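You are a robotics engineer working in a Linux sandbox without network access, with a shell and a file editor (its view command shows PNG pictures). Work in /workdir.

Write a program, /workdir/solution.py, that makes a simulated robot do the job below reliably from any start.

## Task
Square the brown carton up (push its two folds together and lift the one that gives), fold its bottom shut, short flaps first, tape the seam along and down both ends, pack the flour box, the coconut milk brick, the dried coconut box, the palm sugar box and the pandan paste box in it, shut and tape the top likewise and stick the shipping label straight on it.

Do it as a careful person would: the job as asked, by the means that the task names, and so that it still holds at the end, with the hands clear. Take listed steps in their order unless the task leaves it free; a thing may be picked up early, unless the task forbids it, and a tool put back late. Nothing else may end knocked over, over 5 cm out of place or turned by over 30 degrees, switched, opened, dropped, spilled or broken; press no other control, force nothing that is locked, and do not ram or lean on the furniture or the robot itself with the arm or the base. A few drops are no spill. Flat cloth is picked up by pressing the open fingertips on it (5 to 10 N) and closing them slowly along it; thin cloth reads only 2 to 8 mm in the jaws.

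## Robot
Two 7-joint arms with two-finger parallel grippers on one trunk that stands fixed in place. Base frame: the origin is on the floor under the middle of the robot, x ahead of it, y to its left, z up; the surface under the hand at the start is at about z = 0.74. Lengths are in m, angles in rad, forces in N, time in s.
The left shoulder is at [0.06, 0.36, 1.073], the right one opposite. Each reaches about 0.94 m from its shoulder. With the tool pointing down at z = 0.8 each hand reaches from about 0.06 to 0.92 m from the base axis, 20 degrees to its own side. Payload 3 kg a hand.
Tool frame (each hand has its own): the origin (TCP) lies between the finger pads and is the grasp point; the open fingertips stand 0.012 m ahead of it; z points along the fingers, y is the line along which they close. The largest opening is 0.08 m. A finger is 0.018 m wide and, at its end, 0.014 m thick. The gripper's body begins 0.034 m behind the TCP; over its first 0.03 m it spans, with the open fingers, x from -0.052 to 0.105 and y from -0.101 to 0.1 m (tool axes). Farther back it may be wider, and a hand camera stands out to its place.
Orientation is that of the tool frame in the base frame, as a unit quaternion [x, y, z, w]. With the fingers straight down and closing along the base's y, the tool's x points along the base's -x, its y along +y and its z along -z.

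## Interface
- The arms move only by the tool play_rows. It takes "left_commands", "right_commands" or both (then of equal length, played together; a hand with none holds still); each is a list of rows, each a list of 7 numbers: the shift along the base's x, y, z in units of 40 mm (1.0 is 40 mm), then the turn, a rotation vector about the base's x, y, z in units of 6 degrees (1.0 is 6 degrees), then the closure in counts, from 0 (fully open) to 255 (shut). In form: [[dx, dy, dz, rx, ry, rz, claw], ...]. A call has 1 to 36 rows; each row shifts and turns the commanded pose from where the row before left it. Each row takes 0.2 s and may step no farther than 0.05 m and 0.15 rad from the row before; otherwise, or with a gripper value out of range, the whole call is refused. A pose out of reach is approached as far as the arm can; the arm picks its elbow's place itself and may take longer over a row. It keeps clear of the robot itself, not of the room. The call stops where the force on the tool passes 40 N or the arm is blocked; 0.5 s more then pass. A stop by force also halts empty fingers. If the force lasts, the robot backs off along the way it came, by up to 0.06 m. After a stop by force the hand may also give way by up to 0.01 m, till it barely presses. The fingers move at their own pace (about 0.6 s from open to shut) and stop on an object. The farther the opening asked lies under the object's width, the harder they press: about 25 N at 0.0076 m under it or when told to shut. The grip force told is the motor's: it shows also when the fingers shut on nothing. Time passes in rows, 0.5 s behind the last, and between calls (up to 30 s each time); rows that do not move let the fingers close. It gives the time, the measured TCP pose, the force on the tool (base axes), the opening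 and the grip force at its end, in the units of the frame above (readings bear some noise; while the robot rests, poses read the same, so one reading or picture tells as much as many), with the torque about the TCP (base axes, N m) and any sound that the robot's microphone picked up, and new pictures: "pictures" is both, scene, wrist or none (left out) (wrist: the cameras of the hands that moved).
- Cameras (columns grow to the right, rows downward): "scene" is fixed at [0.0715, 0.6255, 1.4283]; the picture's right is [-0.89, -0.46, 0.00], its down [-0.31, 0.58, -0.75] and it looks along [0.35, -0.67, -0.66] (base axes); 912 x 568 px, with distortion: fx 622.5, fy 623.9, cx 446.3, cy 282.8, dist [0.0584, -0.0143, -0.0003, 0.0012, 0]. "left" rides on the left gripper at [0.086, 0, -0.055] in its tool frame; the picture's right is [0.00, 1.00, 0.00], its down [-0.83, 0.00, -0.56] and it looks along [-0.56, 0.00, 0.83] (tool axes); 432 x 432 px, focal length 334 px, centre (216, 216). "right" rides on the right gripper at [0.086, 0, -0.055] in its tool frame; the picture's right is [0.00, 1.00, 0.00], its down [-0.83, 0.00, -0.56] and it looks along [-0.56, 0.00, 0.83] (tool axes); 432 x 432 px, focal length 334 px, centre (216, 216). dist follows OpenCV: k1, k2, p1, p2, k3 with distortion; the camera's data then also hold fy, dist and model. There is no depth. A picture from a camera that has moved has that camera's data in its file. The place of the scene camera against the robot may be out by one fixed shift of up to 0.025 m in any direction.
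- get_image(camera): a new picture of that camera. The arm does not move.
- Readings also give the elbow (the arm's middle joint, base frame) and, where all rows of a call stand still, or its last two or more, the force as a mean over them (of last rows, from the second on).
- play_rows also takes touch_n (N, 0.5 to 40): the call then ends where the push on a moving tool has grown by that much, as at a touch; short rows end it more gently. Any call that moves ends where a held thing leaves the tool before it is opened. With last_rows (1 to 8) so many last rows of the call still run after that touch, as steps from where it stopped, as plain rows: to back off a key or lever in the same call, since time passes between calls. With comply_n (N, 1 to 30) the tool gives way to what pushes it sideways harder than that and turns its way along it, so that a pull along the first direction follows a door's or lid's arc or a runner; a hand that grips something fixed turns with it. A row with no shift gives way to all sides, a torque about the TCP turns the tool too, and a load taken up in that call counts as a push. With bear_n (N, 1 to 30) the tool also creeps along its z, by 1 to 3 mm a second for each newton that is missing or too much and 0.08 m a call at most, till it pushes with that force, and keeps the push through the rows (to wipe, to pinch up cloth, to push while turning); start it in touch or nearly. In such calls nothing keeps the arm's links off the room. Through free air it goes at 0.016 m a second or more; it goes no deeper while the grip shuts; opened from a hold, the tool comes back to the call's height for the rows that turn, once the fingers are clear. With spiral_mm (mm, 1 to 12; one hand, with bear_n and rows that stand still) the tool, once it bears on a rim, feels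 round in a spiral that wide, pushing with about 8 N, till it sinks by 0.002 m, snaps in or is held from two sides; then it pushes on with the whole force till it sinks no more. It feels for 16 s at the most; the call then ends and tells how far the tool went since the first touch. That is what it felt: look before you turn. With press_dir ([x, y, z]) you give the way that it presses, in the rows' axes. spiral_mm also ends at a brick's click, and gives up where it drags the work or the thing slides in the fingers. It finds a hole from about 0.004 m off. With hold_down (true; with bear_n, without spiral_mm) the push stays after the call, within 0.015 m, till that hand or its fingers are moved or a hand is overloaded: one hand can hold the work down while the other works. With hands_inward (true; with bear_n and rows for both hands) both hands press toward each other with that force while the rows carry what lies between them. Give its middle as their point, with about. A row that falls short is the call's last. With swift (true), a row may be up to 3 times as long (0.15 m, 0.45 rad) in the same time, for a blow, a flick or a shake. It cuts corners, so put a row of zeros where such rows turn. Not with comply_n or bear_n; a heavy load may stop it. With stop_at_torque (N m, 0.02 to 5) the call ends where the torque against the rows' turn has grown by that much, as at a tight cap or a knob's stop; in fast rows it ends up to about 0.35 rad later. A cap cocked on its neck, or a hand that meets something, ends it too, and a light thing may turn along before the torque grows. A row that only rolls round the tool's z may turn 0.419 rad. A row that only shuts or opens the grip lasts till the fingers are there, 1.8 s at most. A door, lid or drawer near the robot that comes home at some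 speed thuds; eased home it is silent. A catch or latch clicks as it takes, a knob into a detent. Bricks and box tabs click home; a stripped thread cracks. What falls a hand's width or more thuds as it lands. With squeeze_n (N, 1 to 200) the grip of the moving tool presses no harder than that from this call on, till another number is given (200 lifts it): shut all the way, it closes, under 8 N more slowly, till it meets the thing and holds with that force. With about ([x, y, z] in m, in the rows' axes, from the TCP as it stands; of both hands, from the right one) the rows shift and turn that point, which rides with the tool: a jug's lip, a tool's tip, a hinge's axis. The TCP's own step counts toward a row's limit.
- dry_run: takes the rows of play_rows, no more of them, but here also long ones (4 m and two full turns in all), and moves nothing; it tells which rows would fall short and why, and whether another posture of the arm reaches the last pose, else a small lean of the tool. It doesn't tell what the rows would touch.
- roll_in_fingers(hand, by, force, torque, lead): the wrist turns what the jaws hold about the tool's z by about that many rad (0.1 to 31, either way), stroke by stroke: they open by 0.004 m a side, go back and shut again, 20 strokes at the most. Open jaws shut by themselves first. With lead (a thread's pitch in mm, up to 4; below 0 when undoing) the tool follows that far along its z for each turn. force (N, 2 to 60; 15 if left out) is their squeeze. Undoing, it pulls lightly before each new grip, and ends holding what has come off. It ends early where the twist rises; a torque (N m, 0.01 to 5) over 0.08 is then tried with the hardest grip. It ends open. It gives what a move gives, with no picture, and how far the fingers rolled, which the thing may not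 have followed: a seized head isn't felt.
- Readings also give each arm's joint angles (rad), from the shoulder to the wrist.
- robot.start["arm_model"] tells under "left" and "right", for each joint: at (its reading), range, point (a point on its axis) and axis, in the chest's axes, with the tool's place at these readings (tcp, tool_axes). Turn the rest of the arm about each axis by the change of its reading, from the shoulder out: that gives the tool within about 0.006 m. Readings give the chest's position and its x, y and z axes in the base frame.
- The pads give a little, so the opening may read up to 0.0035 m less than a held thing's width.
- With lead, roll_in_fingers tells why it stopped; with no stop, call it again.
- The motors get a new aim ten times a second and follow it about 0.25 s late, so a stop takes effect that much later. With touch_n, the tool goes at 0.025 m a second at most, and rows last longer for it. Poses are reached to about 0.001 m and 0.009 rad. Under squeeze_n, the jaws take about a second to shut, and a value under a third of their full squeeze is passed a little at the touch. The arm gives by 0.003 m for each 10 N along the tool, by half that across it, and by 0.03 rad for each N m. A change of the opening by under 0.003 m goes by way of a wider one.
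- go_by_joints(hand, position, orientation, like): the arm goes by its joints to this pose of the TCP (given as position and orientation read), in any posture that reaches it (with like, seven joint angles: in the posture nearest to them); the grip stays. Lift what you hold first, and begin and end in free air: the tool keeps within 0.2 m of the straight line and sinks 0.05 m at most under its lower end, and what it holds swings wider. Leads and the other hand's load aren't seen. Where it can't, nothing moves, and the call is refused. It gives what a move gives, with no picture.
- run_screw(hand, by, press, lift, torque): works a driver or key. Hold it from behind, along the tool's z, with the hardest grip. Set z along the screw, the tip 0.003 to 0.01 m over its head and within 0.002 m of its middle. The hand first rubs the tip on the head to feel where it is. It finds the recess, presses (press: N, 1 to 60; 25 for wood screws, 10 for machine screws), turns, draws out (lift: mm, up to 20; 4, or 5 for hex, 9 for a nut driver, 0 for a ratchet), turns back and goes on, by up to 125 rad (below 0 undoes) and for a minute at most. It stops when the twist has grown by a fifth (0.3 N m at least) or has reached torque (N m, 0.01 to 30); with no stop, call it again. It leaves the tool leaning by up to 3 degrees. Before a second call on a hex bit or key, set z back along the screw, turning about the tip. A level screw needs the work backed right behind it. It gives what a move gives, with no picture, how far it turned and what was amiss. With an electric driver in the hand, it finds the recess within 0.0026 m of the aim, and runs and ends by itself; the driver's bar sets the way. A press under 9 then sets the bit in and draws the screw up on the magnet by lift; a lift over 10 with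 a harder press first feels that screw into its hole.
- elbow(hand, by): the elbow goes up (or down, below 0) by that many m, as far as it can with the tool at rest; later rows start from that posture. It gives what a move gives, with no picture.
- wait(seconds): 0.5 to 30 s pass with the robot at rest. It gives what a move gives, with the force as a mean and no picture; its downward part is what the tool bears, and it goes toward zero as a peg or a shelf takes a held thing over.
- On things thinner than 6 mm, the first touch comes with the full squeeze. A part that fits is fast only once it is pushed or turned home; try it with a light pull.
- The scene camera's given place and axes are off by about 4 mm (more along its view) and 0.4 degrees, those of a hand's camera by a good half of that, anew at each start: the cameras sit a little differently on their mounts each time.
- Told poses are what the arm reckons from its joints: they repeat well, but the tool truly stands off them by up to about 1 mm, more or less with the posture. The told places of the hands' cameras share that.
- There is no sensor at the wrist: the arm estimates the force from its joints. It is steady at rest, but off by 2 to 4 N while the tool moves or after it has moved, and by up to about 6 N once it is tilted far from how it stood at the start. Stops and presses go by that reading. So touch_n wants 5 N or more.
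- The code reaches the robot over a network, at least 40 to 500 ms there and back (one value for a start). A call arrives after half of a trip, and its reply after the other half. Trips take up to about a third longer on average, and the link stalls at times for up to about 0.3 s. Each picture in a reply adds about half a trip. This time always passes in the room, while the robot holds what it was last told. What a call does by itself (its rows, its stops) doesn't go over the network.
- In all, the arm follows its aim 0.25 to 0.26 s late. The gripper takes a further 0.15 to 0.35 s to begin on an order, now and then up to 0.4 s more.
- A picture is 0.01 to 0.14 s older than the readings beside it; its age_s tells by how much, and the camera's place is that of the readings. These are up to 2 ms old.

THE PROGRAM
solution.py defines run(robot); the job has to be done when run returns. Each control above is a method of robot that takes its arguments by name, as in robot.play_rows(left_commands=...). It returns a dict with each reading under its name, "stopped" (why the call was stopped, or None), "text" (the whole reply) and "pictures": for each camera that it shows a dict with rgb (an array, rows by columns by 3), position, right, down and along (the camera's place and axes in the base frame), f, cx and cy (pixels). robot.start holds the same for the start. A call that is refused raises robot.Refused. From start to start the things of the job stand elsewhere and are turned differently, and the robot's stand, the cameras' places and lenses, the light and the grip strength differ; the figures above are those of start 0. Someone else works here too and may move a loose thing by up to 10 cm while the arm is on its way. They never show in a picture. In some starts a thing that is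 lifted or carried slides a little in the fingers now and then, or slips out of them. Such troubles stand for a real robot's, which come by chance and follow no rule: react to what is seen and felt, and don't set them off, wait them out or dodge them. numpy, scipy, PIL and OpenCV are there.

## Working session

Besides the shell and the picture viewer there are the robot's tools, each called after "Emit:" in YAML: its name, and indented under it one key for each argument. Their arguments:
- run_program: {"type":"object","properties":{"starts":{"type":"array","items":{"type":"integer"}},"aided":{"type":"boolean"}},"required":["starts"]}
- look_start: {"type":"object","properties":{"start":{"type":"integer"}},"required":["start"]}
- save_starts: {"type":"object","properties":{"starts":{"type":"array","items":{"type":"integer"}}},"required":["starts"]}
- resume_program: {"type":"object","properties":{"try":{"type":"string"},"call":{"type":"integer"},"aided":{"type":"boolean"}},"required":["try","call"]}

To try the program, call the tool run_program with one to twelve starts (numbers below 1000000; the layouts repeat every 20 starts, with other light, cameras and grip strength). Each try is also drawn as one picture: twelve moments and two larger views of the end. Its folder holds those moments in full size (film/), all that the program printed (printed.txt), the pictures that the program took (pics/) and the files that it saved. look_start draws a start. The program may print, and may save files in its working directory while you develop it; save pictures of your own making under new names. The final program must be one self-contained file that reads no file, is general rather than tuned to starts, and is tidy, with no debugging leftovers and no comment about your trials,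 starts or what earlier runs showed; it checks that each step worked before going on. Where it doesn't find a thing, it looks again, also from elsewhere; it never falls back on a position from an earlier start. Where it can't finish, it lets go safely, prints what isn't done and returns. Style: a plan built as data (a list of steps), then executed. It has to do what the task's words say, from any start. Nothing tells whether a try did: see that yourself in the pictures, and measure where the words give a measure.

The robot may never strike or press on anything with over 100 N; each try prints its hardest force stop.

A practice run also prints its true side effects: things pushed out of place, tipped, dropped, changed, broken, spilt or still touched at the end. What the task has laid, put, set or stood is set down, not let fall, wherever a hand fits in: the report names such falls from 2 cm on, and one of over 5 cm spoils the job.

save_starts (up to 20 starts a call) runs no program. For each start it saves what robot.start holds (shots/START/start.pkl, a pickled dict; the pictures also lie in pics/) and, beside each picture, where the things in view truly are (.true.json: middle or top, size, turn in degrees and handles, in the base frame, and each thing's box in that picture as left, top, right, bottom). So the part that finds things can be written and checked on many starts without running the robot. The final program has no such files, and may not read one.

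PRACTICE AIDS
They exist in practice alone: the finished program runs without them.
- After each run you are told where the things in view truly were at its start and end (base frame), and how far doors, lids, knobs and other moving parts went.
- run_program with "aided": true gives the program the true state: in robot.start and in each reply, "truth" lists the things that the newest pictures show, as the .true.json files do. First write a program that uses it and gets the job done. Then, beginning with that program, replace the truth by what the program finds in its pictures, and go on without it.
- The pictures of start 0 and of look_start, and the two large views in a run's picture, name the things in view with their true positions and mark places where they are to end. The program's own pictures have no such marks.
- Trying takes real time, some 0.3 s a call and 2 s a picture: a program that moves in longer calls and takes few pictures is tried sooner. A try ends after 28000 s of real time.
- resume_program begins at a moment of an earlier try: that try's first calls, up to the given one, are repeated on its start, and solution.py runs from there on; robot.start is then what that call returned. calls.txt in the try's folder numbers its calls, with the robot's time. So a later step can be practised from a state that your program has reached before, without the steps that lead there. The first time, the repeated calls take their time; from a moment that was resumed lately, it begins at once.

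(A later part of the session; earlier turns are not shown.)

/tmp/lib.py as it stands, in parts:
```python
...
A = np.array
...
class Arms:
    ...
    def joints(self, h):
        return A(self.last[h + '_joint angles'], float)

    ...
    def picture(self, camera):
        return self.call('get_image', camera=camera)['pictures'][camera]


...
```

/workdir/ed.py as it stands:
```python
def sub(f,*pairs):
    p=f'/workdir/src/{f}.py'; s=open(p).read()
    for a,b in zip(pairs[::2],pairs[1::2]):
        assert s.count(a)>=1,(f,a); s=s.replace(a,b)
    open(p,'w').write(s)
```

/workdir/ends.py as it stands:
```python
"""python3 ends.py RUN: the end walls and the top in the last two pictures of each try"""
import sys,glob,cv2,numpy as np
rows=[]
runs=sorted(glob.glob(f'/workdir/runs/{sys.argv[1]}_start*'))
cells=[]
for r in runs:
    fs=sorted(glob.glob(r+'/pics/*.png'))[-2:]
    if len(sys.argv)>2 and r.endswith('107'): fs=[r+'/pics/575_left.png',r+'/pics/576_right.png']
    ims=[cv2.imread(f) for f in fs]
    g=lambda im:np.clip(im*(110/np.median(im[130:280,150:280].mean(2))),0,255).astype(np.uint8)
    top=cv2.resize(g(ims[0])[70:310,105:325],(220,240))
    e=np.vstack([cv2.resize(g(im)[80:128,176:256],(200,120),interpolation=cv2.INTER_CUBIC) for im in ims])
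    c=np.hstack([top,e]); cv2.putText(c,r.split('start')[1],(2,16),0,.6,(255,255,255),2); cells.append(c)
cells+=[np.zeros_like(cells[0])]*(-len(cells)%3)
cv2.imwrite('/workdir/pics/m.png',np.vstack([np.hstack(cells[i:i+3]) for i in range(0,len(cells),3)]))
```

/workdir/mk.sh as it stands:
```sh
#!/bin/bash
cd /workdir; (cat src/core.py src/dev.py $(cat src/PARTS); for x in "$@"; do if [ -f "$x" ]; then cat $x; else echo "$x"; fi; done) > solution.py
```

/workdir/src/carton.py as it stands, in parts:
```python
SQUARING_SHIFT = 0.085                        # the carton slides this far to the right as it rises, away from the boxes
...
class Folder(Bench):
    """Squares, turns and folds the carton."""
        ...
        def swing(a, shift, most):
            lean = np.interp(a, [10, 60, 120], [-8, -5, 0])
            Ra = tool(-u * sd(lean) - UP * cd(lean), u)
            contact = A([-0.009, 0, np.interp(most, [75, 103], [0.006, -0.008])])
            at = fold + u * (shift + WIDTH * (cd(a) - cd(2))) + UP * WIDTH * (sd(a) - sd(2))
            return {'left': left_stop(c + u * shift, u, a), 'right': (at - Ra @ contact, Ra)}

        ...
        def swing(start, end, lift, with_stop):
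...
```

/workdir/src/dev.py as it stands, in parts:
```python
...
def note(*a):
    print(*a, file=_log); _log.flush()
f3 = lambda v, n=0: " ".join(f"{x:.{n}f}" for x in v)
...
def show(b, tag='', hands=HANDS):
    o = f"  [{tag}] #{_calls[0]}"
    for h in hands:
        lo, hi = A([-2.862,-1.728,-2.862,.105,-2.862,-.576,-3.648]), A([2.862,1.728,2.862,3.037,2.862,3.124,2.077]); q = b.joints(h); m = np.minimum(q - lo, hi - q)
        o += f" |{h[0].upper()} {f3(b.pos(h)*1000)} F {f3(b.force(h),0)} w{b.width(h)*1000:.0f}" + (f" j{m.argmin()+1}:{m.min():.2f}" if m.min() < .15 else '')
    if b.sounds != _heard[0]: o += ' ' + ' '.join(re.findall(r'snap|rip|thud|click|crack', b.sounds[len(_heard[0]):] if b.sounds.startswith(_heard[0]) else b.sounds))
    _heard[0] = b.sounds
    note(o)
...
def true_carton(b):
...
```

```bash
cd /workdir; ./lg5 081 2>&1 | cut -c1-200 | head -60; python3 ends.py 081
```

```text
start121
  G 1.3 0.1 -1.1 |-12,53 -7.5 s0 22.8RRR /-112 -0.3R /-110 6.6R /-110 6.9 /-110 6.9 /-110 10.4 /-50 8.9RR /0 13.5RR /60 7.3RRR /90 7.8RR /113 8.6R |6,-73 0.4 s0 21.8 |-14,-73 -0.4 s0 21.8 |-14,-73 7.9
  G -0.1 -0.5 -1.4 |-12,53 -8.4 s0 22.4RSRRRSRSR /-112 -0.3R /-110 -1.5 /-110 5.9R /-110 8.3 /-50 10.0RR /0 16.7RRR /60 6.8RR /90 5.7RR /113 8.9R |6,-73 -0.2 s0 21.8 |-14,-73 -1.1 s0 21.8 |-14,-73 7.3
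start124
start125
  G 0.7 -0.5 -1.4 |-12,53 -10.0 s0 22.4RRRR /-112 -1.8R /-110 1.7R /-110 7.5 /-110 7.1 /-110 10.0 /-50 11.1RR /0 9.9RRR /60 8.9RR /90 7.6RR /113 6.0R |6,-73 3.6 s0 21.8 |-14,-73 2.7 s0 21.8 |-14,-73 1
  G 0.1 -0.1 -1.2 |-12,53 -6.3 s0 22.2RSRRRSRSRR /-112 -3.1 /-110 -3.1 /-110 2.7R /-110 6.7 /-110 9.9 /-50 10.9RR /0 11.5RRR /60 7.5RR /90 8.4RR /113 8.2R |6,-73 3.0 s0 21.8 |-14,-73 5.7 s0 21.8 |-14,
start127
  G 1.1 0.6 -0.9 |-12,53 -3.8 s0 23.8RRR /-112 -1.0 /-110 4.0R /-110 8.7 /-50 9.3RR /0 13.1RRR /60 8.9RR /90 6.5RR /113 12.8R |6,-73 2.2 s0 22.1 |-14,-73 1.3 s0 22.1 |-14,-73 7.3 s0 23.0R |-57,-73 6.5
  G 0.7 0.8 -1.0 |-12,53 -6.0 s0 23.5RSRRSRRSR /-112 -0.4 /-110 1.8 /-110 7.1R /-110 9.4 /-50 8.7RR /0 10.9RRR /60 9.5RR /90 10.2RR /113 9.3R |6,-73 1.8 s0 22.1 |-14,-73 -0.2 s0 22.1 |-14,-73 9.0 s0 2
start128
  G 1.7 -0.3 -0.8 |-12,53 -4.8 s0 23.4RRR /-112 1.0R /-110 10.3R /-50 8.3RR /0 10.3RRR /60 9.3RR /90 10.8RR /113 9.1R |6,-73 0.7 s0 21.8 |-14,-73 0.3 s0 21.8 |-14,-73 6.7 s0 22.6R |-57,-73 5.0 s0 22.6
  G 1.3 -0.5 -0.8 |-12,53 -6.7 s0 23.8RRSRRSRRSR /-112 -1.3 /-110 5.4R /-110 7.2 /-110 8.8 /-50 8.5RR /0 13.0RRR /60 5.8RR /90 9.3RR /113 9.3R |6,-73 -0.8 s0 21.8 |-14,-73 -2.1 s0 21.8 |-14,-73 7.8 s0
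start129
  G 1.5 -0.2 -1.1 |-12,53 -4.0 s0 23.8RRR /-112 0.4 /-110 8.2R /-50 9.7RR /0 11.6RRR /60 11.0RR /90 10.3RR /113 9.7R |6,-73 0.9 s0 22.0 |-14,-73 0.6 s0 22.0 |-14,-73 6.2 s0 22.7R |-57,-73 5.2 s0 22.7R
  G 1.8 -0.0 -1.6 |-12,53 -5.5 s0 23.8RSRRSRSR /-112 1.5 /-110 6.7R /-110 8.5 /-50 8.2RR /0 12.0RRR /60 10.1RR /90 13.5RR /113 7.7R |6,-73 -0.6 s0 22.0 |-14,-73 -0.2 s0 22.0 |-14,-73 6.7 s0 23.8R |-57
start131
  G 0.6 0.1 -1.6 |-12,53 -4.2 s0 23.5RRR /-112 -0.4 /-110 5.7R /-110 8.9 /-50 7.1RR /0 10.2RRR /60 8.5RR /90 9.5RR /113 9.4R |6,-73 -0.1 s0 22.0 |-14,-73 -1.1 s0 22.0 |-14,-73 8.1 s0 23.0R |-57,-73 7.
  G 2.7 0.4 -1.2 |-12,53 -4.4 s0 23.2RSRRSRRSR /-112 1.3 /-110 9.2R /-50 11.9RR /0 10.5RRR /60 9.1RR /90 9.7RR /113 8.8R |6,-73 0.5 s0 22.0 |-14,-73 -0.3 s0 22.0 |-14,-73 7.2 s0 23.0R |-57,-73 5.1 s0 
start133
  G 3.1 -0.5 -1.7 |-12,53 -6.3 s0 22.3RRR /-112 -1.4 /-110 10.4R /-50 9.1RR /0 12.7RR /60 7.9RRR /90 7.1RR /113 10.5R |6,-73 1.2 s0 22.0 |-14,-73 -0.8 s0 22.0 |-14,-73 11.4 s0 22.0R |-57,-73 8.8 s0 22
  G 2.0 -0.5 -2.4 |-12,53 -8.0 s0 22.1RSRRRSRSR /-112 1.1 /-110 8.3R /-50 7.9RR /0 13.2RR /60 4.7RRR /90 8.5RR /113 7.8R |6,-73 0.7 s0 22.0 |-14,-73 0.5 s0 22.0 |-14,-73 11.7 s0 22.3R |-57,-73 10.0 s0
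start135
  G 0.9 0.3 -1.3 |-12,53 -9.8 s0 22.3RRRR /-112 -0.9R /-110 6.2R /-110 6.4 /-110 9.4 /-50 9.8RR /0 11.2RR /60 10.7RRR /90 8.8RR /113 9.1R |6,-73 0.4 s0 21.9 |-14,-73 0.8 s0 21.9 |-14,-73 10.9 s0 21.9R
  G 2.1 -0.5 -0.9 |-12,53 -8.3 s0 22.1RSRRRSRSRR /-112 -1.0R /-110 5.4R /-110 8.3 /-50 9.2RR /0 20.4RR /60 7.0RRR /90 8.5RR /113 4.9R |6,-73 2.4 s0 21.9 |-14,-73 2.9 s0 21.9 |-14,-73 13.2 s0 21.9R |-5
start136
  G 3.3 0.2 -1.5 |-12,53 -7.0 s0 23.2RRR /-112 1.1 /-110 8.8R /-50 9.1RR /0 13.2RRR /60 9.1RR /90 8.3RR /113 8.2R |6,-73 -1.5 s0 21.8 |-14,-73 -0.5 s0 21.8 |-14,-73 7.1 s0 22.6R |-57,-73 7.1 s0 22.6R 
  G 4.3 -0.2 -1.8 |-12,53 -4.8 s0 23.2RSRRSRRSR /-112 1.0 /-110 6.8R /-110 7.7 /-50 9.0RR /0 15.1RRR /60 6.4RR /90 8.9RR /113 8.8R |6,-73 -1.6 s0 21.8 |-14,-73 -0.1 s0 21.8 |-14,-73 8.3 s0 23.0R |-57,
start137
  G 2.3 -0.6 -1.5 |-12,53 -8.0 s0 23.2RRR /-112 0.7 /-110 4.9R /-110 8.6 /-50 8.8RR /0 14.8RRR /60 8.0RR /90 9.1RR /113 10.3R |6,-73 2.5 s0 22.0 |-14,-73 2.7 s0 22.0 |-14,-73 11.2 s0 22.0R |-57,-73 11
  G -0.1 -0.2 -0.9 |-12,53 -7.2 s0 22.8RSRRSRRSR /-112 2.3 /-110 5.3R /-110 9.1 /-50 9.5RR /0 16.2RR /60 1.9RRR /90 11.6R /113 4.3R |6,-73 1.1 s0 22.0 |-14,-73 1.0 s0 22.0 |-14,-73 9.5 s0 22.0R |-57,-
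start139
  G 2.0 -0.6 -1.7 |-12,53 -5.1 s0 24.1RRR /-112 -2.6 /-110 7.8R /-50 6.9RR /0 11.4RRR /60 8.9RRR /90 8.9R /113 8.2R |6,-73 1.3 s0 22.0 |-14,-73 -0.0 s0 22.0 |-14,-73 6.7 s0 22.7R |-57,-73 4.7 s0 22.7R
  G -1.7 -0.5 -2.0 |-12,53 -4.3 s0 23.4RSRRSRSR /-112 -1.7 /-110 -2.3 /-110 3.8R /-110 7.1 /-110 9.6 /-50 7.9RR /0 13.7RR /60 4.6RRR /90 7.2RR /113 7.7R |6,-73 3.6 s0 22.0 |-14,-73 3.0 s0 22.0 |-14,-7
```

```bash
cd /workdir; sed -n 15,24p runs/081_start121/calls.txt | cut -c1-260; cat src/dev.py | sed -n 1,94p; sed -n 1,11p src/carton.py; grep -n "def both" -A6 src/*.py; cat st.py
```

```text
15 35.4 s play_rows
16 37.0 s play_rows
17 44.5 s play_rows
18 65.3 s wait
19 68.5 s play_rows
20 69.9 s play_rows
21 72.9 s play_rows
22 74.1 s play_rows
23 75.1 s play_rows
24 79.5 s play_rows
import time, pickle, os, re, traceback, io
_log = open('log.txt', 'w')
def note(*a):
    print(*a, file=_log); _log.flush()
f3 = lambda v, n=0: " ".join(f"{x:.{n}f}" for x in v)
_t0 = time.time(); _calls = [0]; LIMIT = [1500, 3000]; LAST = 99; STATE = None; STEP = [0]; _snaps = [0]; _heard = ['']; KNOWN = {}; TRUST = 1
def watchdog():
    _calls[0] += 1
    if _calls[0] > LIMIT[0] or time.time() - _t0 > LIMIT[1]:
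        note('WATCHDOG', _calls, time.time() - _t0); os._exit(3)
def show(b, tag='', hands=HANDS):
    o = f"  [{tag}] #{_calls[0]}"
    for h in hands:
        lo, hi = A([-2.862,-1.728,-2.862,.105,-2.862,-.576,-3.648]), A([2.862,1.728,2.862,3.037,2.862,3.124,2.077]); q = b.joints(h); m = np.minimum(q - lo, hi - q)
        o += f" |{h[0].upper()} {f3(b.pos(h)*1000)} F {f3(b.force(h),0)} w{b.width(h)*1000:.0f}" + (f" j{m.argmin()+1}:{m.min():.2f}" if m.min() < .15 else '')
    if b.sounds != _heard[0]: o += ' ' + ' '.join(re.findall(r'snap|rip|thud|click|crack', b.sounds[len(_heard[0]):] if b.sounds.startswith(_heard[0]) else b.sounds))
    _heard[0] = b.sounds
    note(o)
def T(b, name):
    l = [t for t in b.last.get('truth', []) if t['name'] == name]
    return l[0] if l else None
def true_carton(b):
    side = {'front': (0, 0.0868), 'back': (0, -0.0868), 'left': (-0.1218, 0), 'right': (0.1218, 0)}
    X, Y, o = [], [], ''
    for t in sorted(b.last.get('truth', []), key=lambda t: t['name'][::-1]):
        w = t['name'].split()
        if w[:2] != ['brown', 'carton'] or w[-1] == 'inside': continue
        if len(w) == 2: X.append([*side['front'], 0]); Y.append(t['centre']); continue
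        if w[2] not in side: continue
        if w[3] == 'wall': X.append([*side[w[2]], 0]); Y.append(t['centre'])
        else:
            X.append([*side[w[2]], (0.051 if w[2] in ('front', 'back') else 0.047) * (1 if w[3] == 'top' else -1)]); Y.append(t['pivot'])
        if 'now' in t and abs(t['now']) > 1.5 and abs(t['now'] - 90) > 1.5 or w[3] == 'wall' and w[2] == 'right': o += f" {w[2][0]}{w[3][0].upper()}={t.get('now', 0):.0f}"
    X, Y = A(X), A(Y)
    if b.roll == 0 and b.shear < 90:
        t = T(b, 'brown carton')
        return (A([*t['centre'][:2], TABLE, t['yaw']]) if t else None), o
    if len(X) < 3 or np.linalg.matrix_rank(X - X.mean(0), 0.02) < 2: return None, o
    R = Rot.align_vectors(Y - Y.mean(0), X - X.mean(0))[0].as_matrix(); c = Y.mean(0) - R @ X.mean(0); res = np.abs(X@R.T+c-Y).max()
    return (A([*c[:2], TABLE, wrap(bearing(R[:,0]) + 90, 180) - 90]) if res < .006 else None), f"z {c[2]*1000-740:.0f} up {R[2,2]:.2f} res {res*1000:.0f}{o}"
def vouch(b, name, place, score, tol):
    o, true = '', None
    if name == 'carton': true, o = true_carton(b)
    else:
        t = T(b, {'gun': 'red tape gun', 'label': 'shipping label'}.get(name, name))
        if t:
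            true = A([*(t['handles'][0] if name == 'gun' else t['centre'])[:2], place[2], t['yaw'] + 90 * (name == 'label')]); o = f"z {t['centre'][2]*1000-740:.0f}"
    line = f"   {name[:9]} {score:.2f} @ {f3(place[:2]*1000)} {place[3]:.0f}"
    if true is not None:
        e = place - true; e[3] = wrap(e[3], 180 if name in BOXES else 360); bad = np.linalg.norm(e[:2]) > tol or abs(e[3]) > tol * 600
        line += f" err {f3(e[:2]*1000,1)} {e[3]:.1f}" + (' !!' if bad else '')
        if bad and TRUST == 0: place = true
    note(line, o, f'(s{_snaps[0]})')
    return place
def vouch_gun(b, grip, grasp):
    t = T(b, 'red tape gun')
    if t: note('   gun in hand', f3((A(t['handles'][0]) - b.pos('right')) @ b.rot('right') @ grasp.T * 1000 + grip * 1000, 1), f3((A(t['centre']) - b.pos('right')) @ b.rot('right') @ grasp.T * 1000 + grip * 1000, 1))
def state(b):
    return {k: v for k, v in vars(b).items() if k not in ('robot', 'last', 'sounds', 'latest')}
def snap(b, h, view):
    _snaps[0] += 1; p = dict(b.last['pictures'][h]); p['rgb'] = cv2.imencode('.png', np.ascontiguousarray(p['rgb']))[1]
    pickle.dump(dict(p, truth=b.last.get('truth'), state=state(b), step=STEP[0], hands={k: (b.pos(k), b.rot(k), b.width(k)) for k in HANDS}), open(f's{_snaps[0]:03d}_{STEP[0]:02d}{h[0]}.pkl', 'wb'))
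def spy(b, target, u, far):
    keep = b.p['right'], b.R['right']
    b.go('right', *view_pose(target + u * 0.2 + UP * 0.13 - far * 0.06, target, -far), 0, roughly=True); b.view('right')
    note('   label', T(b, 'shipping label')); b.go('right', *keep)
def begin(b, number, title):
    STEP[0] = number; note(f"{number} {title} #{_calls[0]} t={b.last['clock']:.0f} real={time.time()-_t0:.0f}")
    pickle.dump((number, _calls[0], state(b)), open(f'state{number:02d}.pk', 'wb'))
def restore(b):
    if STATE is None: return 0
    number, _calls[0], s = pickle.loads(STATE); vars(b).update(s)
    return number
def failed(b, trouble):
    note('TROUBLE', [f'{f.name}:{f.lineno}' for f in traceback.extract_tb(trouble.__traceback__)[1:]], str(trouble)[:200]); show(b, 'trouble')
def fl(b):
    o = ''
    for t in sorted(b.last.get('truth', []), key=lambda t: t['name']):
        w = t['name'].split()
        if w[:2] == ['brown', 'carton'] and 'now' in t and (w[3] == ('top' if b.roll > 0 else 'bottom') or w[2:4] == ['right', 'wall']): o += f" {w[2][0]}{w[3][0].upper()}={t['now']:.1f}"
    c, _ = true_carton(b); note('        ', f3(c[:2] * 1000) + f' {c[3]:.1f}' if c is not None else '', _.split(' res')[0], o)
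def load(b, run, step):
    vars(b).update(pickle.load(open(f'/workdir/runs/{run}/state{step:02d}.pk', 'rb'))[2])
    for h in HANDS: b.sync(h); b.c[h] = 255 if b.last[h + '_finger_force'] > 3 else claw(b.width(h))
def dry(b, left=None, right=None):
    paths = {h: v for h, v in (('left', left), ('right', right)) if v is not None}
    rows = b._interpolate(paths, 9, 9)
    try: return b.call('dry_run', **b._commands(rows))['text']
    except b.robot.Refused as e: return 'REFUSED ' + str(e)
def brief(text):
    out = ''
    for h, rows, why, by in re.findall(r'(left|right) hand would fall short: row ([\d, ]+) \(row \d+: ([^;]*); short by ([\d.]+) m', text):
        out += f" {h[0].upper()}{rows.replace(' ', '')}:{'meet' if 'meet' in why else why[:8]}{float(by)*1000:.0f}"
    return out or (' ok' if 'REFUSED' not in text else text[:100])


SQUARING_SHIFT = 0.085                        # the carton slides this far to the right as it rises, away from the boxes
RESTING = (65, 49)                            # where folded short and long flaps spring back to
FOLD_FORCE = 27                               # on the flat carton's folds, to make one of them give
CLAMP_OPENING, CLAMP_FORCE, CLAMP_FORCE_PER_BOX = 0.03, 12, 1.3
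# Holds of the carton: how far the hands are spun about its length at the start and at the end, and the spot that they press on.
ONTO_TOP, ONTO_SIDE, ONTO_BOTTOM = ((0, -90), (-0.014, 0.02)), ((-90, 0), (-0.022, 0.02)), ((-90, 0), (0.033, 0.06))
BOTTOM_UP, TOP_UP = ((-25, -25), (-0.014, 0)), ((-25, -25), (0.028, 0))


src/carton.py:53:    def both(self, poses, **options):
src/carton.py-54-        return self.path(**{h: [pose[h] for pose in poses] for h in HANDS}, **options)
src/carton.py-55-
src/carton.py-56-    def inward_force(self, u):
src/carton.py-57-        return (self.force('right') - self.force('left')) @ u / 2
src/carton.py-58-
src/carton.py-59-    def base(self):
import sys
print('STATE =', open(f'/workdir/runs/{sys.argv[1]}/state{int(sys.argv[2]):02d}.pk','rb').read())
```

View /workdir/pics/m.png

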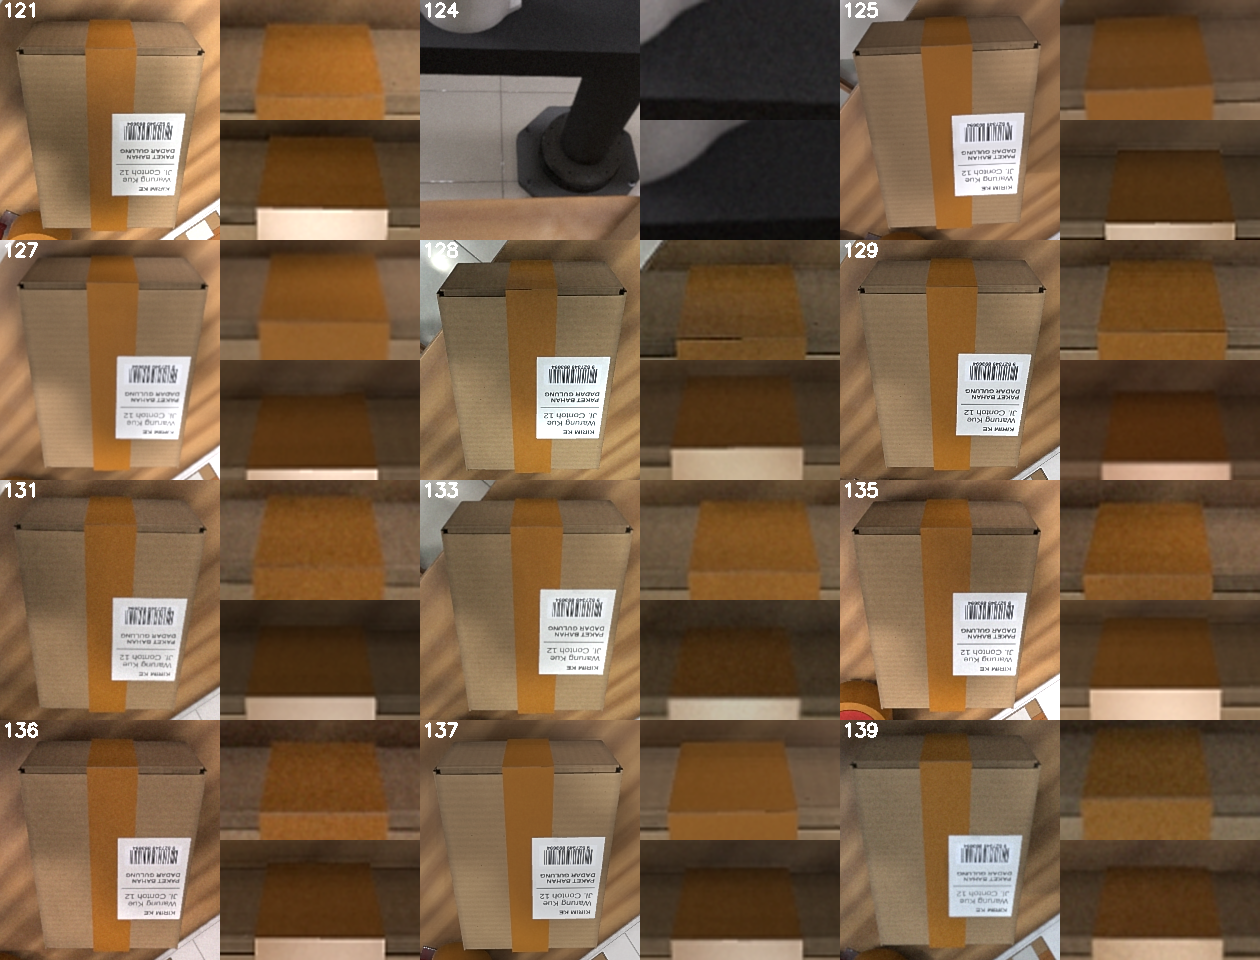

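```bash
cd /workdir; cat > exp/ret.py <<'EOF'
_both = Folder.both
def both(self, poses, **options):
    if len(poses) == 22 and not options:
        for k in range(0, 22, 2):
            try: _both(self, poses[k:k+2], hold=1)
            except Trouble as e: note('T', e)
            show(self, f'a={103-3*k-3}'); note('      q', f3(self.joints('left'), 2), 'elbow', f3(A(self.last['left_elbow'])*1000), '| rq', f3(self.joints('right'), 2), 'relbow', f3(A(self.last['right_elbow'])*1000))
            self.picture('scene'); note('      ', true_carton(self))
        os._exit(0)
    return _both(self, poses, **options)
Folder.both = both
EOF
python3 st.py 081_start121 1 > /tmp/st.py; ./mk.sh /tmp/st.py exp/ret.py
```

```text
(no output)
```

Emit:
resume_program:
  try: "081_start121"
  call: 6
  aided: true

```text
start 121: the program ran to its end; ended at 81 s after 34 calls; force stops 0; side effects: kit carton back is still touched; picture: runs/082_start121/film.png
truly, at the start (base frame, m): flour box middle [0.44, 0.188, 0.76], turned 25.0 degrees; brown carton inside top [0.349, -0.038, 0.828], turned -77.0 degrees; coconut milk brick middle [0.408, 0.327, 0.758], turned -126.0 degrees; dried coconut box middle [0.617, -0.025, 0.759], turned -64.0 degrees; palm sugar box middle [0.624, -0.247, 0.757], turned 1.0 degrees; pandan paste box middle [0.576, 0.155, 0.757], turned 167.0 degrees; shipping label middle [0.62, 0.295, 0.815], turned -74.0 degrees; label feeder middle [0.645, 0.302, 0.777], turned -74.0 degrees; wooden pusher middle [0.453, 0.425, 0.781], turned -90.0 degrees; carton leaflet middle [0.782, -0.085, 0.873], turned -90.0 degrees; press leaflet middle [0.792, -0.145, 1.383], turned -90.0 degrees; brown carton back top flap middle [0.522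, -0.173, 0.752], turned to 0.0 degrees (shut 90.0, open 0.0); brown carton right top flap middle [0.526, -0.208, 0.745], turned to -0.0 degrees (shut 90.0, open 0.0); crank handle middle [0.341, 0.476, 0.753], turned 0.0 degrees; brown carton back wall middle [0.431, -0.193, 0.752], turned to 178.0 degrees (shut 90.0, open 0.0); brown carton right wall middle [0.438, -0.228, 0.745], turned to 2.0 degrees (shut 90.0, open 0.0)
truly, at the end (base frame, m): brown carton middle [0.415, -0.116, 0.742], turned -78.0 degrees; brown carton inside top [0.371, -0.125, 0.828], turned -78.0 degrees; dried coconut box middle [0.617, -0.025, 0.759], turned -64.0 degrees; palm sugar box middle [0.624, -0.247, 0.757], turned 1.0 degrees; brown carton right wall middle [0.451, -0.283, 0.811], turned to 54.1 degrees (shut 90.0, open 0.0); red tape gun middle [0.458, -0.396, 0.769], turned 7.0 degrees; brown carton left wall middle [0.399, -0.046, 0.814], turned to 54.1 degrees (shut 90.0, open 0.0); brown carton right top flap middle [0.539, -0.264, 0.811], turned to -0.0 degrees (shut 90.0, open 0.0); brown carton right bottom flap middle [0.363, -0.302, 0.811], turned to -0.0 degrees (shut 90.0, open 0.0); brown carton left bottom flap middle [0.312, -0.065, 0.814], turned to 0.0 degrees (shut 90.0, open 0.0); brown carton left top flap middle [0.487, -0.027, 0.814], turned to 0.0 degrees (shut 90.0, open 0.0); brown carton back wall middle [0.436, -0.213, 0.883], turned to 125.9 degrees (shut 90.0, open 0.0); brown carton front bottom flap middle [0.323, -0.136, 0.742], turned to 0.1 degrees (shut 90.0, open 0.0); brown carton front top flap middle [0.506, -0.096, 0.742], turned to 0.1 degrees (shut 90.0, open 0.0); brown carton back top flap middle [0.528, -0.193, 0.883], turned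 to 0.0 degrees (shut 90.0, open 0.0); brown carton back bottom flap middle [0.344, -0.233, 0.883], turned to 0.0 degrees (shut 90.0, open 0.0)
truly, parts that move: brown carton back top flap turns from 90 (shut) to 0 (open) degrees: 0 at the start, 0 to 0 on the way, 0 at the end; brown carton right top flap turns from 90 (shut) to 0 (open) degrees: -0 at the start, -0 to -0 on the way, -0 at the end; brown carton back wall turns from 90 (shut) to 0 (open) degrees: 178 at the start, 61.1 to 178 on the way, 125.9 at the end; brown carton right wall turns from 90 (shut) to 0 (open) degrees: 2 at the start, 2 to 118.9 on the way, 54.1 at the end; brown carton back bottom flap turns from 90 (shut) to 0 (open) degrees: 0 at the start, 0 to 0 on the way, 0 at the end; brown carton left top flap turns from 90 (shut) to 0 (open) degrees: 0 at the start, 0 to 0 on the way, 0 at the end; brown carton left wall turns from 90 (shut) to 0 (open) degrees: 2 at the start, 2 to 118.9 on the way, 54.1 at the end; brown carton right bottom flap turns from 90 (shut) to 0 (open) degrees: -0 at the start, -0 to -0 on the way, -0 at the end
```

```bash
cd /workdir; cat runs/082_start121/log.txt | cut -c1-200; ls runs/082_start121/pics | tail -12; ./lg2 081 'risen|shear' 3 150 | head -50
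```

```text
1 push the folds together #6 t=9 real=8
   carton 0.35 @ 395 -27 -78 err 2.5 0.8 -0.5  bW=178 lW=2 rW=2 (s2)
  [beside] #11 |L 365 104 754 F 1 0 0 w46 |R 462 -324 757 F 0 1 3 w46
STOPPED stopped in row 9 (right hand): the force on the tool changed by as much as was asked; the commanded pose now lies on the row's line, as far along as the tool got
  [touch] #12 |L 364 106 754 F 1 2 2 w46 |R 458 -312 756 F 1 -1 -2 w46
  [given] #16 |L 363 114 753 F -4 26 3 w46 |R 456 -302 768 F 6 -28 0 w46
  [risen] #17 |L 373 70 763 F -1 5 -1 w46 |R 430 -182 899 F 0 -5 1 w46
  [a=100] #19 |L 374 63 760 F -1 2 -1 w46 |R 434 -198 903 F -0 -2 1 w46
      q 0.28 0.47 0.41 2.67 0.07 -0.16 -0.80 elbow 254 270 1320 | rq 0.55 -0.10 -0.13 2.69 -0.09 0.56 -1.30 relbow 108 -344 1396
       (array([  0.415,  -0.119,   0.74 , -78.   ]), ' bW=68 lW=112 rW=112')
  [a=94] #21 |L 375 57 758 F 3 2 0 w46 |R 437 -216 905 F 0 -2 -0 w46
      q 0.40 0.46 0.32 2.64 0.11 -0.10 -0.78 elbow 243 254 1322 | rq 0.52 -0.12 -0.16 2.71 -0.09 0.56 -1.34 relbow 105 -349 1396
       (array([  0.414,  -0.118,   0.74 , -78.   ]), ' bW=78 lW=102 rW=102')
  [a=88] #23 |L 377 52 757 F 2 3 -1 w46 |R 441 -233 905 F 0 -0 -0 w46
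      q 0.52 0.45 0.23 2.61 0.12 -0.04 -0.75 elbow 232 240 1323 | rq 0.50 -0.12 -0.17 2.71 -0.12 0.56 -1.36 relbow 103 -353 1397
       (array([  0.415,  -0.118,   0.74 , -78.   ]), ' bW=85 lW=95 rW=95')
  [a=82] #25 |L 378 46 754 F 1 -0 0 w46 |R 444 -250 904 F 1 -1 1 w46
      q 0.58 0.46 0.18 2.58 0.12 0.00 -0.73 elbow 229 231 1321 | rq 0.47 -0.12 -0.19 2.72 -0.15 0.55 -1.37 relbow 104 -355 1397
       (array([  0.415,  -0.118,   0.74 , -78.   ]), ' rW=89')
  [a=76] #27 |L 379 40 753 F 3 2 1 w46 |R 449 -268 900 F 1 -0 1 w46
      q 0.60 0.46 0.17 2.56 0.12 0.01 -0.72 elbow 228 228 1320 | rq 0.45 -0.12 -0.22 2.72 -0.16 0.54 -1.42 relbow 107 -357 1396
       (array([  0.415,  -0.118,   0.74 , -78.   ]), ' bW=96 lW=84 rW=84')
  [a=70] #29 |L 381 33 754 F 1 4 1 w46 |R 452 -285 895 F 0 -0 -0 w46
      q 0.62 0.47 0.17 2.54 0.12 0.02 -0.71 elbow 228 224 1318 | rq 0.43 -0.10 -0.24 2.72 -0.18 0.52 -1.43 relbow 111 -358 1396
       (array([  0.415,  -0.12 ,   0.74 , -78.   ]), ' bW=102 lW=78 rW=78')
  [a=64] #31 |L 382 24 754 F 1 5 -0 w46 |R 456 -300 889 F 1 -1 1 w46
      q 0.63 0.48 0.16 2.52 0.12 0.03 -0.70 elbow 228 221 1316 | rq 0.40 -0.08 -0.25 2.72 -0.21 0.50 -1.45 relbow 117 -358 1394
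       (array([  0.416,  -0.123,   0.74 , -78.   ]), ' bW=106 lW=74 rW=74')
  [a=58] #33 |L 383 23 753 F 2 2 0 w46 |R 459 -316 880 F 2 0 1 w46
      q 0.65 0.48 0.15 2.52 0.12 0.04 -0.70 elbow 227 219 1316 | rq 0.38 -0.05 -0.27 2.72 -0.22 0.47 -1.48 relbow 127 -357 1393
       (array([  0.415,  -0.123,   0.74 , -78.   ]), ' bW=111 lW=69 rW=69')
  [a=52] #35 |L 383 23 753 F 3 2 1 w46 |R 462 -330 870 F -0 0 -0 w46
      q 0.64 0.48 0.15 2.52 0.12 0.04 -0.70 elbow 227 219 1316 | rq 0.36 -0.01 -0.29 2.72 -0.24 0.43 -1.49 relbow 138 -355 1390
       (array([  0.415,  -0.123,   0.74 , -78.   ]), ' bW=116 lW=64 rW=64')
  [a=46] #37 |L 383 23 753 F 3 1 0 w46 |R 465 -344 859 F 1 -2 3 w46
      q 0.64 0.48 0.15 2.52 0.12 0.04 -0.70 elbow 227 219 1316 | rq 0.35 0.03 -0.30 2.72 -0.23 0.39 -1.53 relbow 151 -354 1387
       (array([  0.415,  -0.123,   0.74 , -78.   ]), ' bW=117 lW=63 rW=63')
  [a=40] #39 |L 382 23 753 F 2 2 -0 w46 |R 468 -355 845 F 1 -1 -0 w46
      q 0.64 0.48 0.15 2.52 0.12 0.04 -0.70 elbow 227 219 1316 | rq 0.33 0.08 -0.31 2.71 -0.23 0.34 -1.55 relbow 165 -351 1382
       (array([  0.415,  -0.116,   0.74 , -78.   ]), ' bW=126 lW=54 rW=54')
037_scene.json
037_scene.png
039_scene.json
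039_scene.png
041_scene.json
041_scene.png
043_scene.json
043_scene.png
045_scene.json
045_scene.png
047_scene.json
047_scene.png
== 081_start121
   shear 55 0.13 0.13 0.11 0.12 0.12 0.15 0.18 0.13 0.12 0.13 0.10 0.07
   shear 58 0.23 0.21 0.19 0.18 0.20 0.21 0.19 0.15 0.26 0.40 0.22 0.12 0.18 0.14 0.05 0.06 0.13 0.14
   shear 90 0.09 0.14 0.17 0.16 0.10 0.11 0.13 0.30 0.38
== 081_start124
  [risen] #17 |L 518 -2 763 F 2 2 -0 w46 |R 519 -261 900 F 1 -4 2 w46
   shear 54 0.08 0.10 0.15 0.14 0.12 0.10 0.13 0.17 0.37 0.13 0.09 0.14 0.11 0.07 0.14
   shear 90 0.08 0.08 0.10 0.10 0.07 0.06 0.13 0.24 0.29
== 081_start125
  [risen] #17 |L 534 101 764 F 2 4 -3 w46 |R 534 -160 899 F -1 -4 2 w46
   shear 54 0.14 0.11 0.22 0.20 0.19 0.17 0.19 0.25 0.39 0.15 0.14 0.13 0.15 0.20 0.18
   shear 90 0.17 0.16 0.22 0.15 0.17 0.20 0.24 0.29 0.33
== 081_start127
  [risen] #17 |L 438 50 763 F 0 4 -2 w46 |R 425 -207 899 F -1 -3 0 w46
   shear 54 0.10 0.11 0.19 0.17 0.15 0.14 0.12 0.21 0.43 0.13 0.12 0.19 0.08 0.11 0.14
   shear 90 0.14 0.13 0.16 0.15 0.10 0.12 0.20 0.27 0.30
== 081_start128
  [risen] #18 |L 582 0 764 F -1 1 -1 w46 |R 584 -259 900 F 0 -4 2 w46
   shear 54 0.14 0.15 0.18 0.16 0.14 0.17 0.17 0.22 0.45 0.16 0.13 0.16 0.05 0.18 0.16
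   shear 90 0.15 0.16 0.17 0.17 0.15 0.16 0.23 0.32 0.36
== 081_start129
  [risen] #17 |L 439 46 763 F -0 3 -2 w46 |R 483 -210 900 F 1 -3 2 w46
   shear 54 0.16 0.15 0.18 0.16 0.16 0.17 0.19 0.22 0.46 0.17 0.18 0.14 0.10 0.13 0.14
   shear 90 0.14 0.16 0.17 0.15 0.10 0.15 0.22 0.26 0.36
== 081_start131
  [risen] #17 |L 437 6 764 F 1 5 -0 w46 |R 476 -249 899 F 0 -5 2 w46
   shear 54 0.14 0.21 0.21 0.22 0.19 0.20 0.17 0.28 0.51 0.19 0.20 0.19 0.14 0.17 0.16
   shear 90 0.17 0.16 0.15 0.16 0.10 0.09 0.20 0.24 0.34
== 081_start133
  [risen] #17 |L 537 32 765 F -2 1 -1 w46 |R 515 -224 900 F 1 -3 -0 w46
   shear 54 0.10 0.12 0.14 0.11 0.11 0.13 0.13 0.17 0.44 0.14 0.13 0.17 0.13 0.12 0.12
   shear 90 0.11 0.12 0.11 0.11 0.10 0.11 0.20 0.30 0.36
== 081_start135
  [risen] #17 |L 420 100 763 F -1 2 -2 w46 |R 427 -159 899 F 0 -4 0 w46
   shear 54 0.15 0.16 0.17 0.16 0.15 0.17 0.14 0.14 0.47 0.18 0.14 0.08 0.10 0.14 0.17
   shear 90 0.11 0.12 0.16 0.12 0.12 0.12 0.16 0.29 0.36
== 081_start136
  [risen] #17 |L 442 -3 764 F 1 3 -4 w46 |R 433 -261 899 F 1 -4 1 w46
   shear 54 0.15 0.21 0.23 0.20 0.17 0.20 0.22 0.28 0.53 0.16 0.22 0.08 0.21 0.20 0.14
   shear 90 0.16 0.15 0.20 0.22 0.11 0.19 0.21 0.33 0.42
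== 081_start137
  [risen] #17 |L 390 43 764 F -2 4 -2 w46 |R 396 -216 899 F 0 -5 2 w46
   shear 54 0.12 0.12 0.18 0.10 0.16 0.16 0.16 0.22 0.44 0.17 0.14 0.16 0.14 0.16 0.18
   shear 90 0.10 0.13 0.15 0.13 0.10 0.14 0.20 0.31 0.40
== 081_start139
   shear 62 0.09 0.08 0.10 0.08 0.10 0.08 0.14 0.15 0.10 0.09 0.07 0.05
   shear 58 0.16 0.21 0.16 0.13 0.14 0.17 0.19 0.12 0.19 0.34 0.25 0.14 0.15 0.16 0.18 0.12 0.11 0.10
   shear 90 0.12 0.12 0.12 0.15 0.08 0.13 0.18 0.24 0.38
```

```bash
cd /workdir; python3 - <<'EOF'
from ed import sub
sub('carton', "self.both([swing(a, SQUARING_SHIFT, 106) for a in range(103, 38, -3)])", "self.both([swing(a, SQUARING_SHIFT, 106) for a in range(103, 38, -3)], step=0.0035)")
EOF
cat mk20; grep -h -A1 "held thing left" runs/0[67]*/log.txt runs/08*/log.txt | grep -A1 -E "TROUBLE.*(gun|tape)" | cut -c1-170 | head -40; cat src/plan.py
```

```text
#!/bin/bash
cd /workdir; rm -f /tmp/mockres*; echo ${@:-$(seq 0 19)} | tr ' ' '\n' | OMP_NUM_THREADS=1 xargs -P2 -I{} sh -c '(echo "LAY={}"; cat mock.py) | python3 - 2>&1 | tail -4'
python3 mksum.py
TROUBLE ['tape:1284', 'take_gun:1143', 'go:180', 'path:167'] stopped in row 14 (right hand): the held thing left the tool; the commanded pose is now the measured one
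  [trouble] #156 |L 387 -19 1139 F 2 -0 -0 w80 |R 441 -530 865 F 1 -0 -1 w21
--
TROUBLE ['tape:1284', 'take_gun:1145', 'path:167'] stopped in row 14 (right hand): the held thing left the tool; the commanded pose is now the measured one
  [trouble] #453 |L 351 -18 1141 F 0 -0 -2 w80 |R 542 -502 1086 F -1 1 -0 w0
--
TROUBLE ['tape:1316', 'put_gun_back:1175', 'path:170'] stopped in row 22 (right hand): the held thing left the tool; the commanded pose is now the measured one
  [trouble] #131 |L 488 299 1082 F -0 1 1 w0 |R 394 -514 868 F -2 4 0 w0 j4:0.05
--
TROUBLE ['tape:1314', 'run_tape:1245', 'path:170'] stopped in row 12 (right hand): the held thing left the tool; the commanded pose is now the measured one
  [trouble] #407 |L 454 -46 1075 F 1 -0 -2 w80 |R 689 -411 1055 F 3 4 -2 w0 thud
--
TROUBLE ['tape:1313', 'take_gun:1166', 'go:185', 'path:170'] stopped in row 10 (right hand): the held thing left the tool; the commanded pose is now the measured one
  [trouble] #525 |L 427 -17 1139 F 1 1 1 w80 |R 559 -551 837 F -1 0 1 w5
--
TROUBLE ['tape:1314', 'run_tape:1288', 'path:170'] stopped in row 25 (right hand): the held thing left the tool; the commanded pose is now the measured one
  [trouble] #588 |L 567 294 1079 F 0 -1 -0 w0 |R 580 -500 1200 F -1 0 1 w0 thud
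--
TROUBLE ['take_gun:1294', 'fetch_gun:1284', 'lay_gun_out:1265', 'path:170'] stopped in row 29 (right hand): the held thing left the tool; the commanded pose is now the me
  [trouble] #49 |L 400 330 1080 F -1 2 -1 w80 |R 583 -486 1059 F -1 2 1 w18
--
TROUBLE ['put_gun_back:1313', 'take_gun:1294', 'fetch_gun:1284', 'lay_gun_out:1259', 'path:170'] stopped in row 29 (right hand): the held thing left the tool; the command
  [trouble] #124 |L 400 330 1080 F 0 1 2 w80 |R 266 -636 1069 F 2 1 3 w22
--
TROUBLE ['take_gun:1304', 'go:185', 'path:170'] stopped in row 10 (right hand): the held thing left the tool; the commanded pose is now the measured one
  [trouble] #70 |L 400 330 1080 F 0 -1 1 w80 |R 601 -518 833 F 0 2 0 w14
--
TROUBLE ['tape:1457', 'take_gun:1310', 'path:170'] stopped in row 14 (right hand): the held thing left the tool; the commanded pose is now the measured one
  [trouble] #94 |L 425 -17 1141 F 1 -1 1 w80 |R 584 -503 1120 F 0 -2 -0 w0 thud thud
--
TROUBLE ['tape:1458', 'run_tape:1389', 'path:170'] stopped in row 8 (right hand): the held thing left the tool; the commanded pose is now the measured one
  [trouble] #393 |L 408 -34 1104 F 0 1 -1 w80 |R 630 -450 1119 F 0 -0 0 w0 thud


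PLAN = [
    ('find everything', 'survey', ()),
    ('push the folds together', 'push_folds_together', ()),
    ('set the carton square', 'set_square', ()),
    ('turn it bottom up', 'move_carton', (-90, -90, ONTO_TOP, BOTTOM_UP, 0.40)),
    ('fold the short bottom flaps', 'fold_short_flaps', (30,)),
    ('fold the long bottom flaps', 'fold_long_flaps', ()),
    ('swing it round for the gun', 'swing_for_gun', (BOTTOM_UP, 0.41)),
    ('tape the bottom', 'tape', ()),
    ('see that the gun is back in its place', 'put_gun_back', ()),
    ('swing it back', 'move_carton', (-90, -90, BOTTOM_UP, ONTO_SIDE, 0.40)),
    ('turn it on its side', 'move_carton', (-90, 0, ONTO_SIDE, ONTO_BOTTOM, 0.40)),
    ('turn it top up', 'move_carton', (-90, 90, ONTO_BOTTOM, TOP_UP, 0.44)),
    ('set it clear of the boxes', 'make_room', ('flour box',)),
    ('pack the flour box', 'pack', ('flour box', 14, True)),
    ('pack the coconut milk brick', 'pack', ('coconut milk brick', 12, True)),
    ('pack the dried coconut box', 'pack', ('dried coconut box', 12, False)),
    ('pack the palm sugar box', 'pack', ('palm sugar box', 12, True)),
    ('pack the pandan paste box', 'pack', ('pandan paste box', 7, False)),
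    ('set it within easy reach', 'move_carton', (-90, 90, TOP_UP, TOP_UP, 0.44)),
    ('fold the short top flaps', 'fold_short_flaps', (26,)),
    ('fold the long top flaps', 'fold_long_flaps', ()),
    ('swing it round for the gun', 'swing_for_gun', (TOP_UP, 0.43)),
    ('tape the top', 'tape', ()),
    ('stick the label on', 'stick_label', ()),
    ('see that the gun is back in its place', 'put_gun_back', ()),
    ('take the hands away', 'park', ()),
]
ATTEMPTS = 7


def run(robot):
    worker = Worker(robot)
    first = restore(worker)  #dev
    for number, (title, skill, arguments) in enumerate(PLAN):
        if number < first or number > LAST: continue  #dev
        begin(worker, number, title)  #dev
        for attempt in range(ATTEMPTS):
            worker.troubled = attempt > 0
            try:
                worker.ease()
                getattr(worker, skill)(*arguments)
                break
            except (Trouble, robot.Refused) as trouble:
                failed(worker, trouble)  #dev
                print(f'{title}: {trouble}'.split(';')[0])
                worker.recover(isinstance(trouble, Slipped))
        else:
            worker.give_up()
            print('Not done: ' + '; '.join(step[0] for step in PLAN[number:]))
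            return
    begin(worker, 99, 'end')  #dev
```

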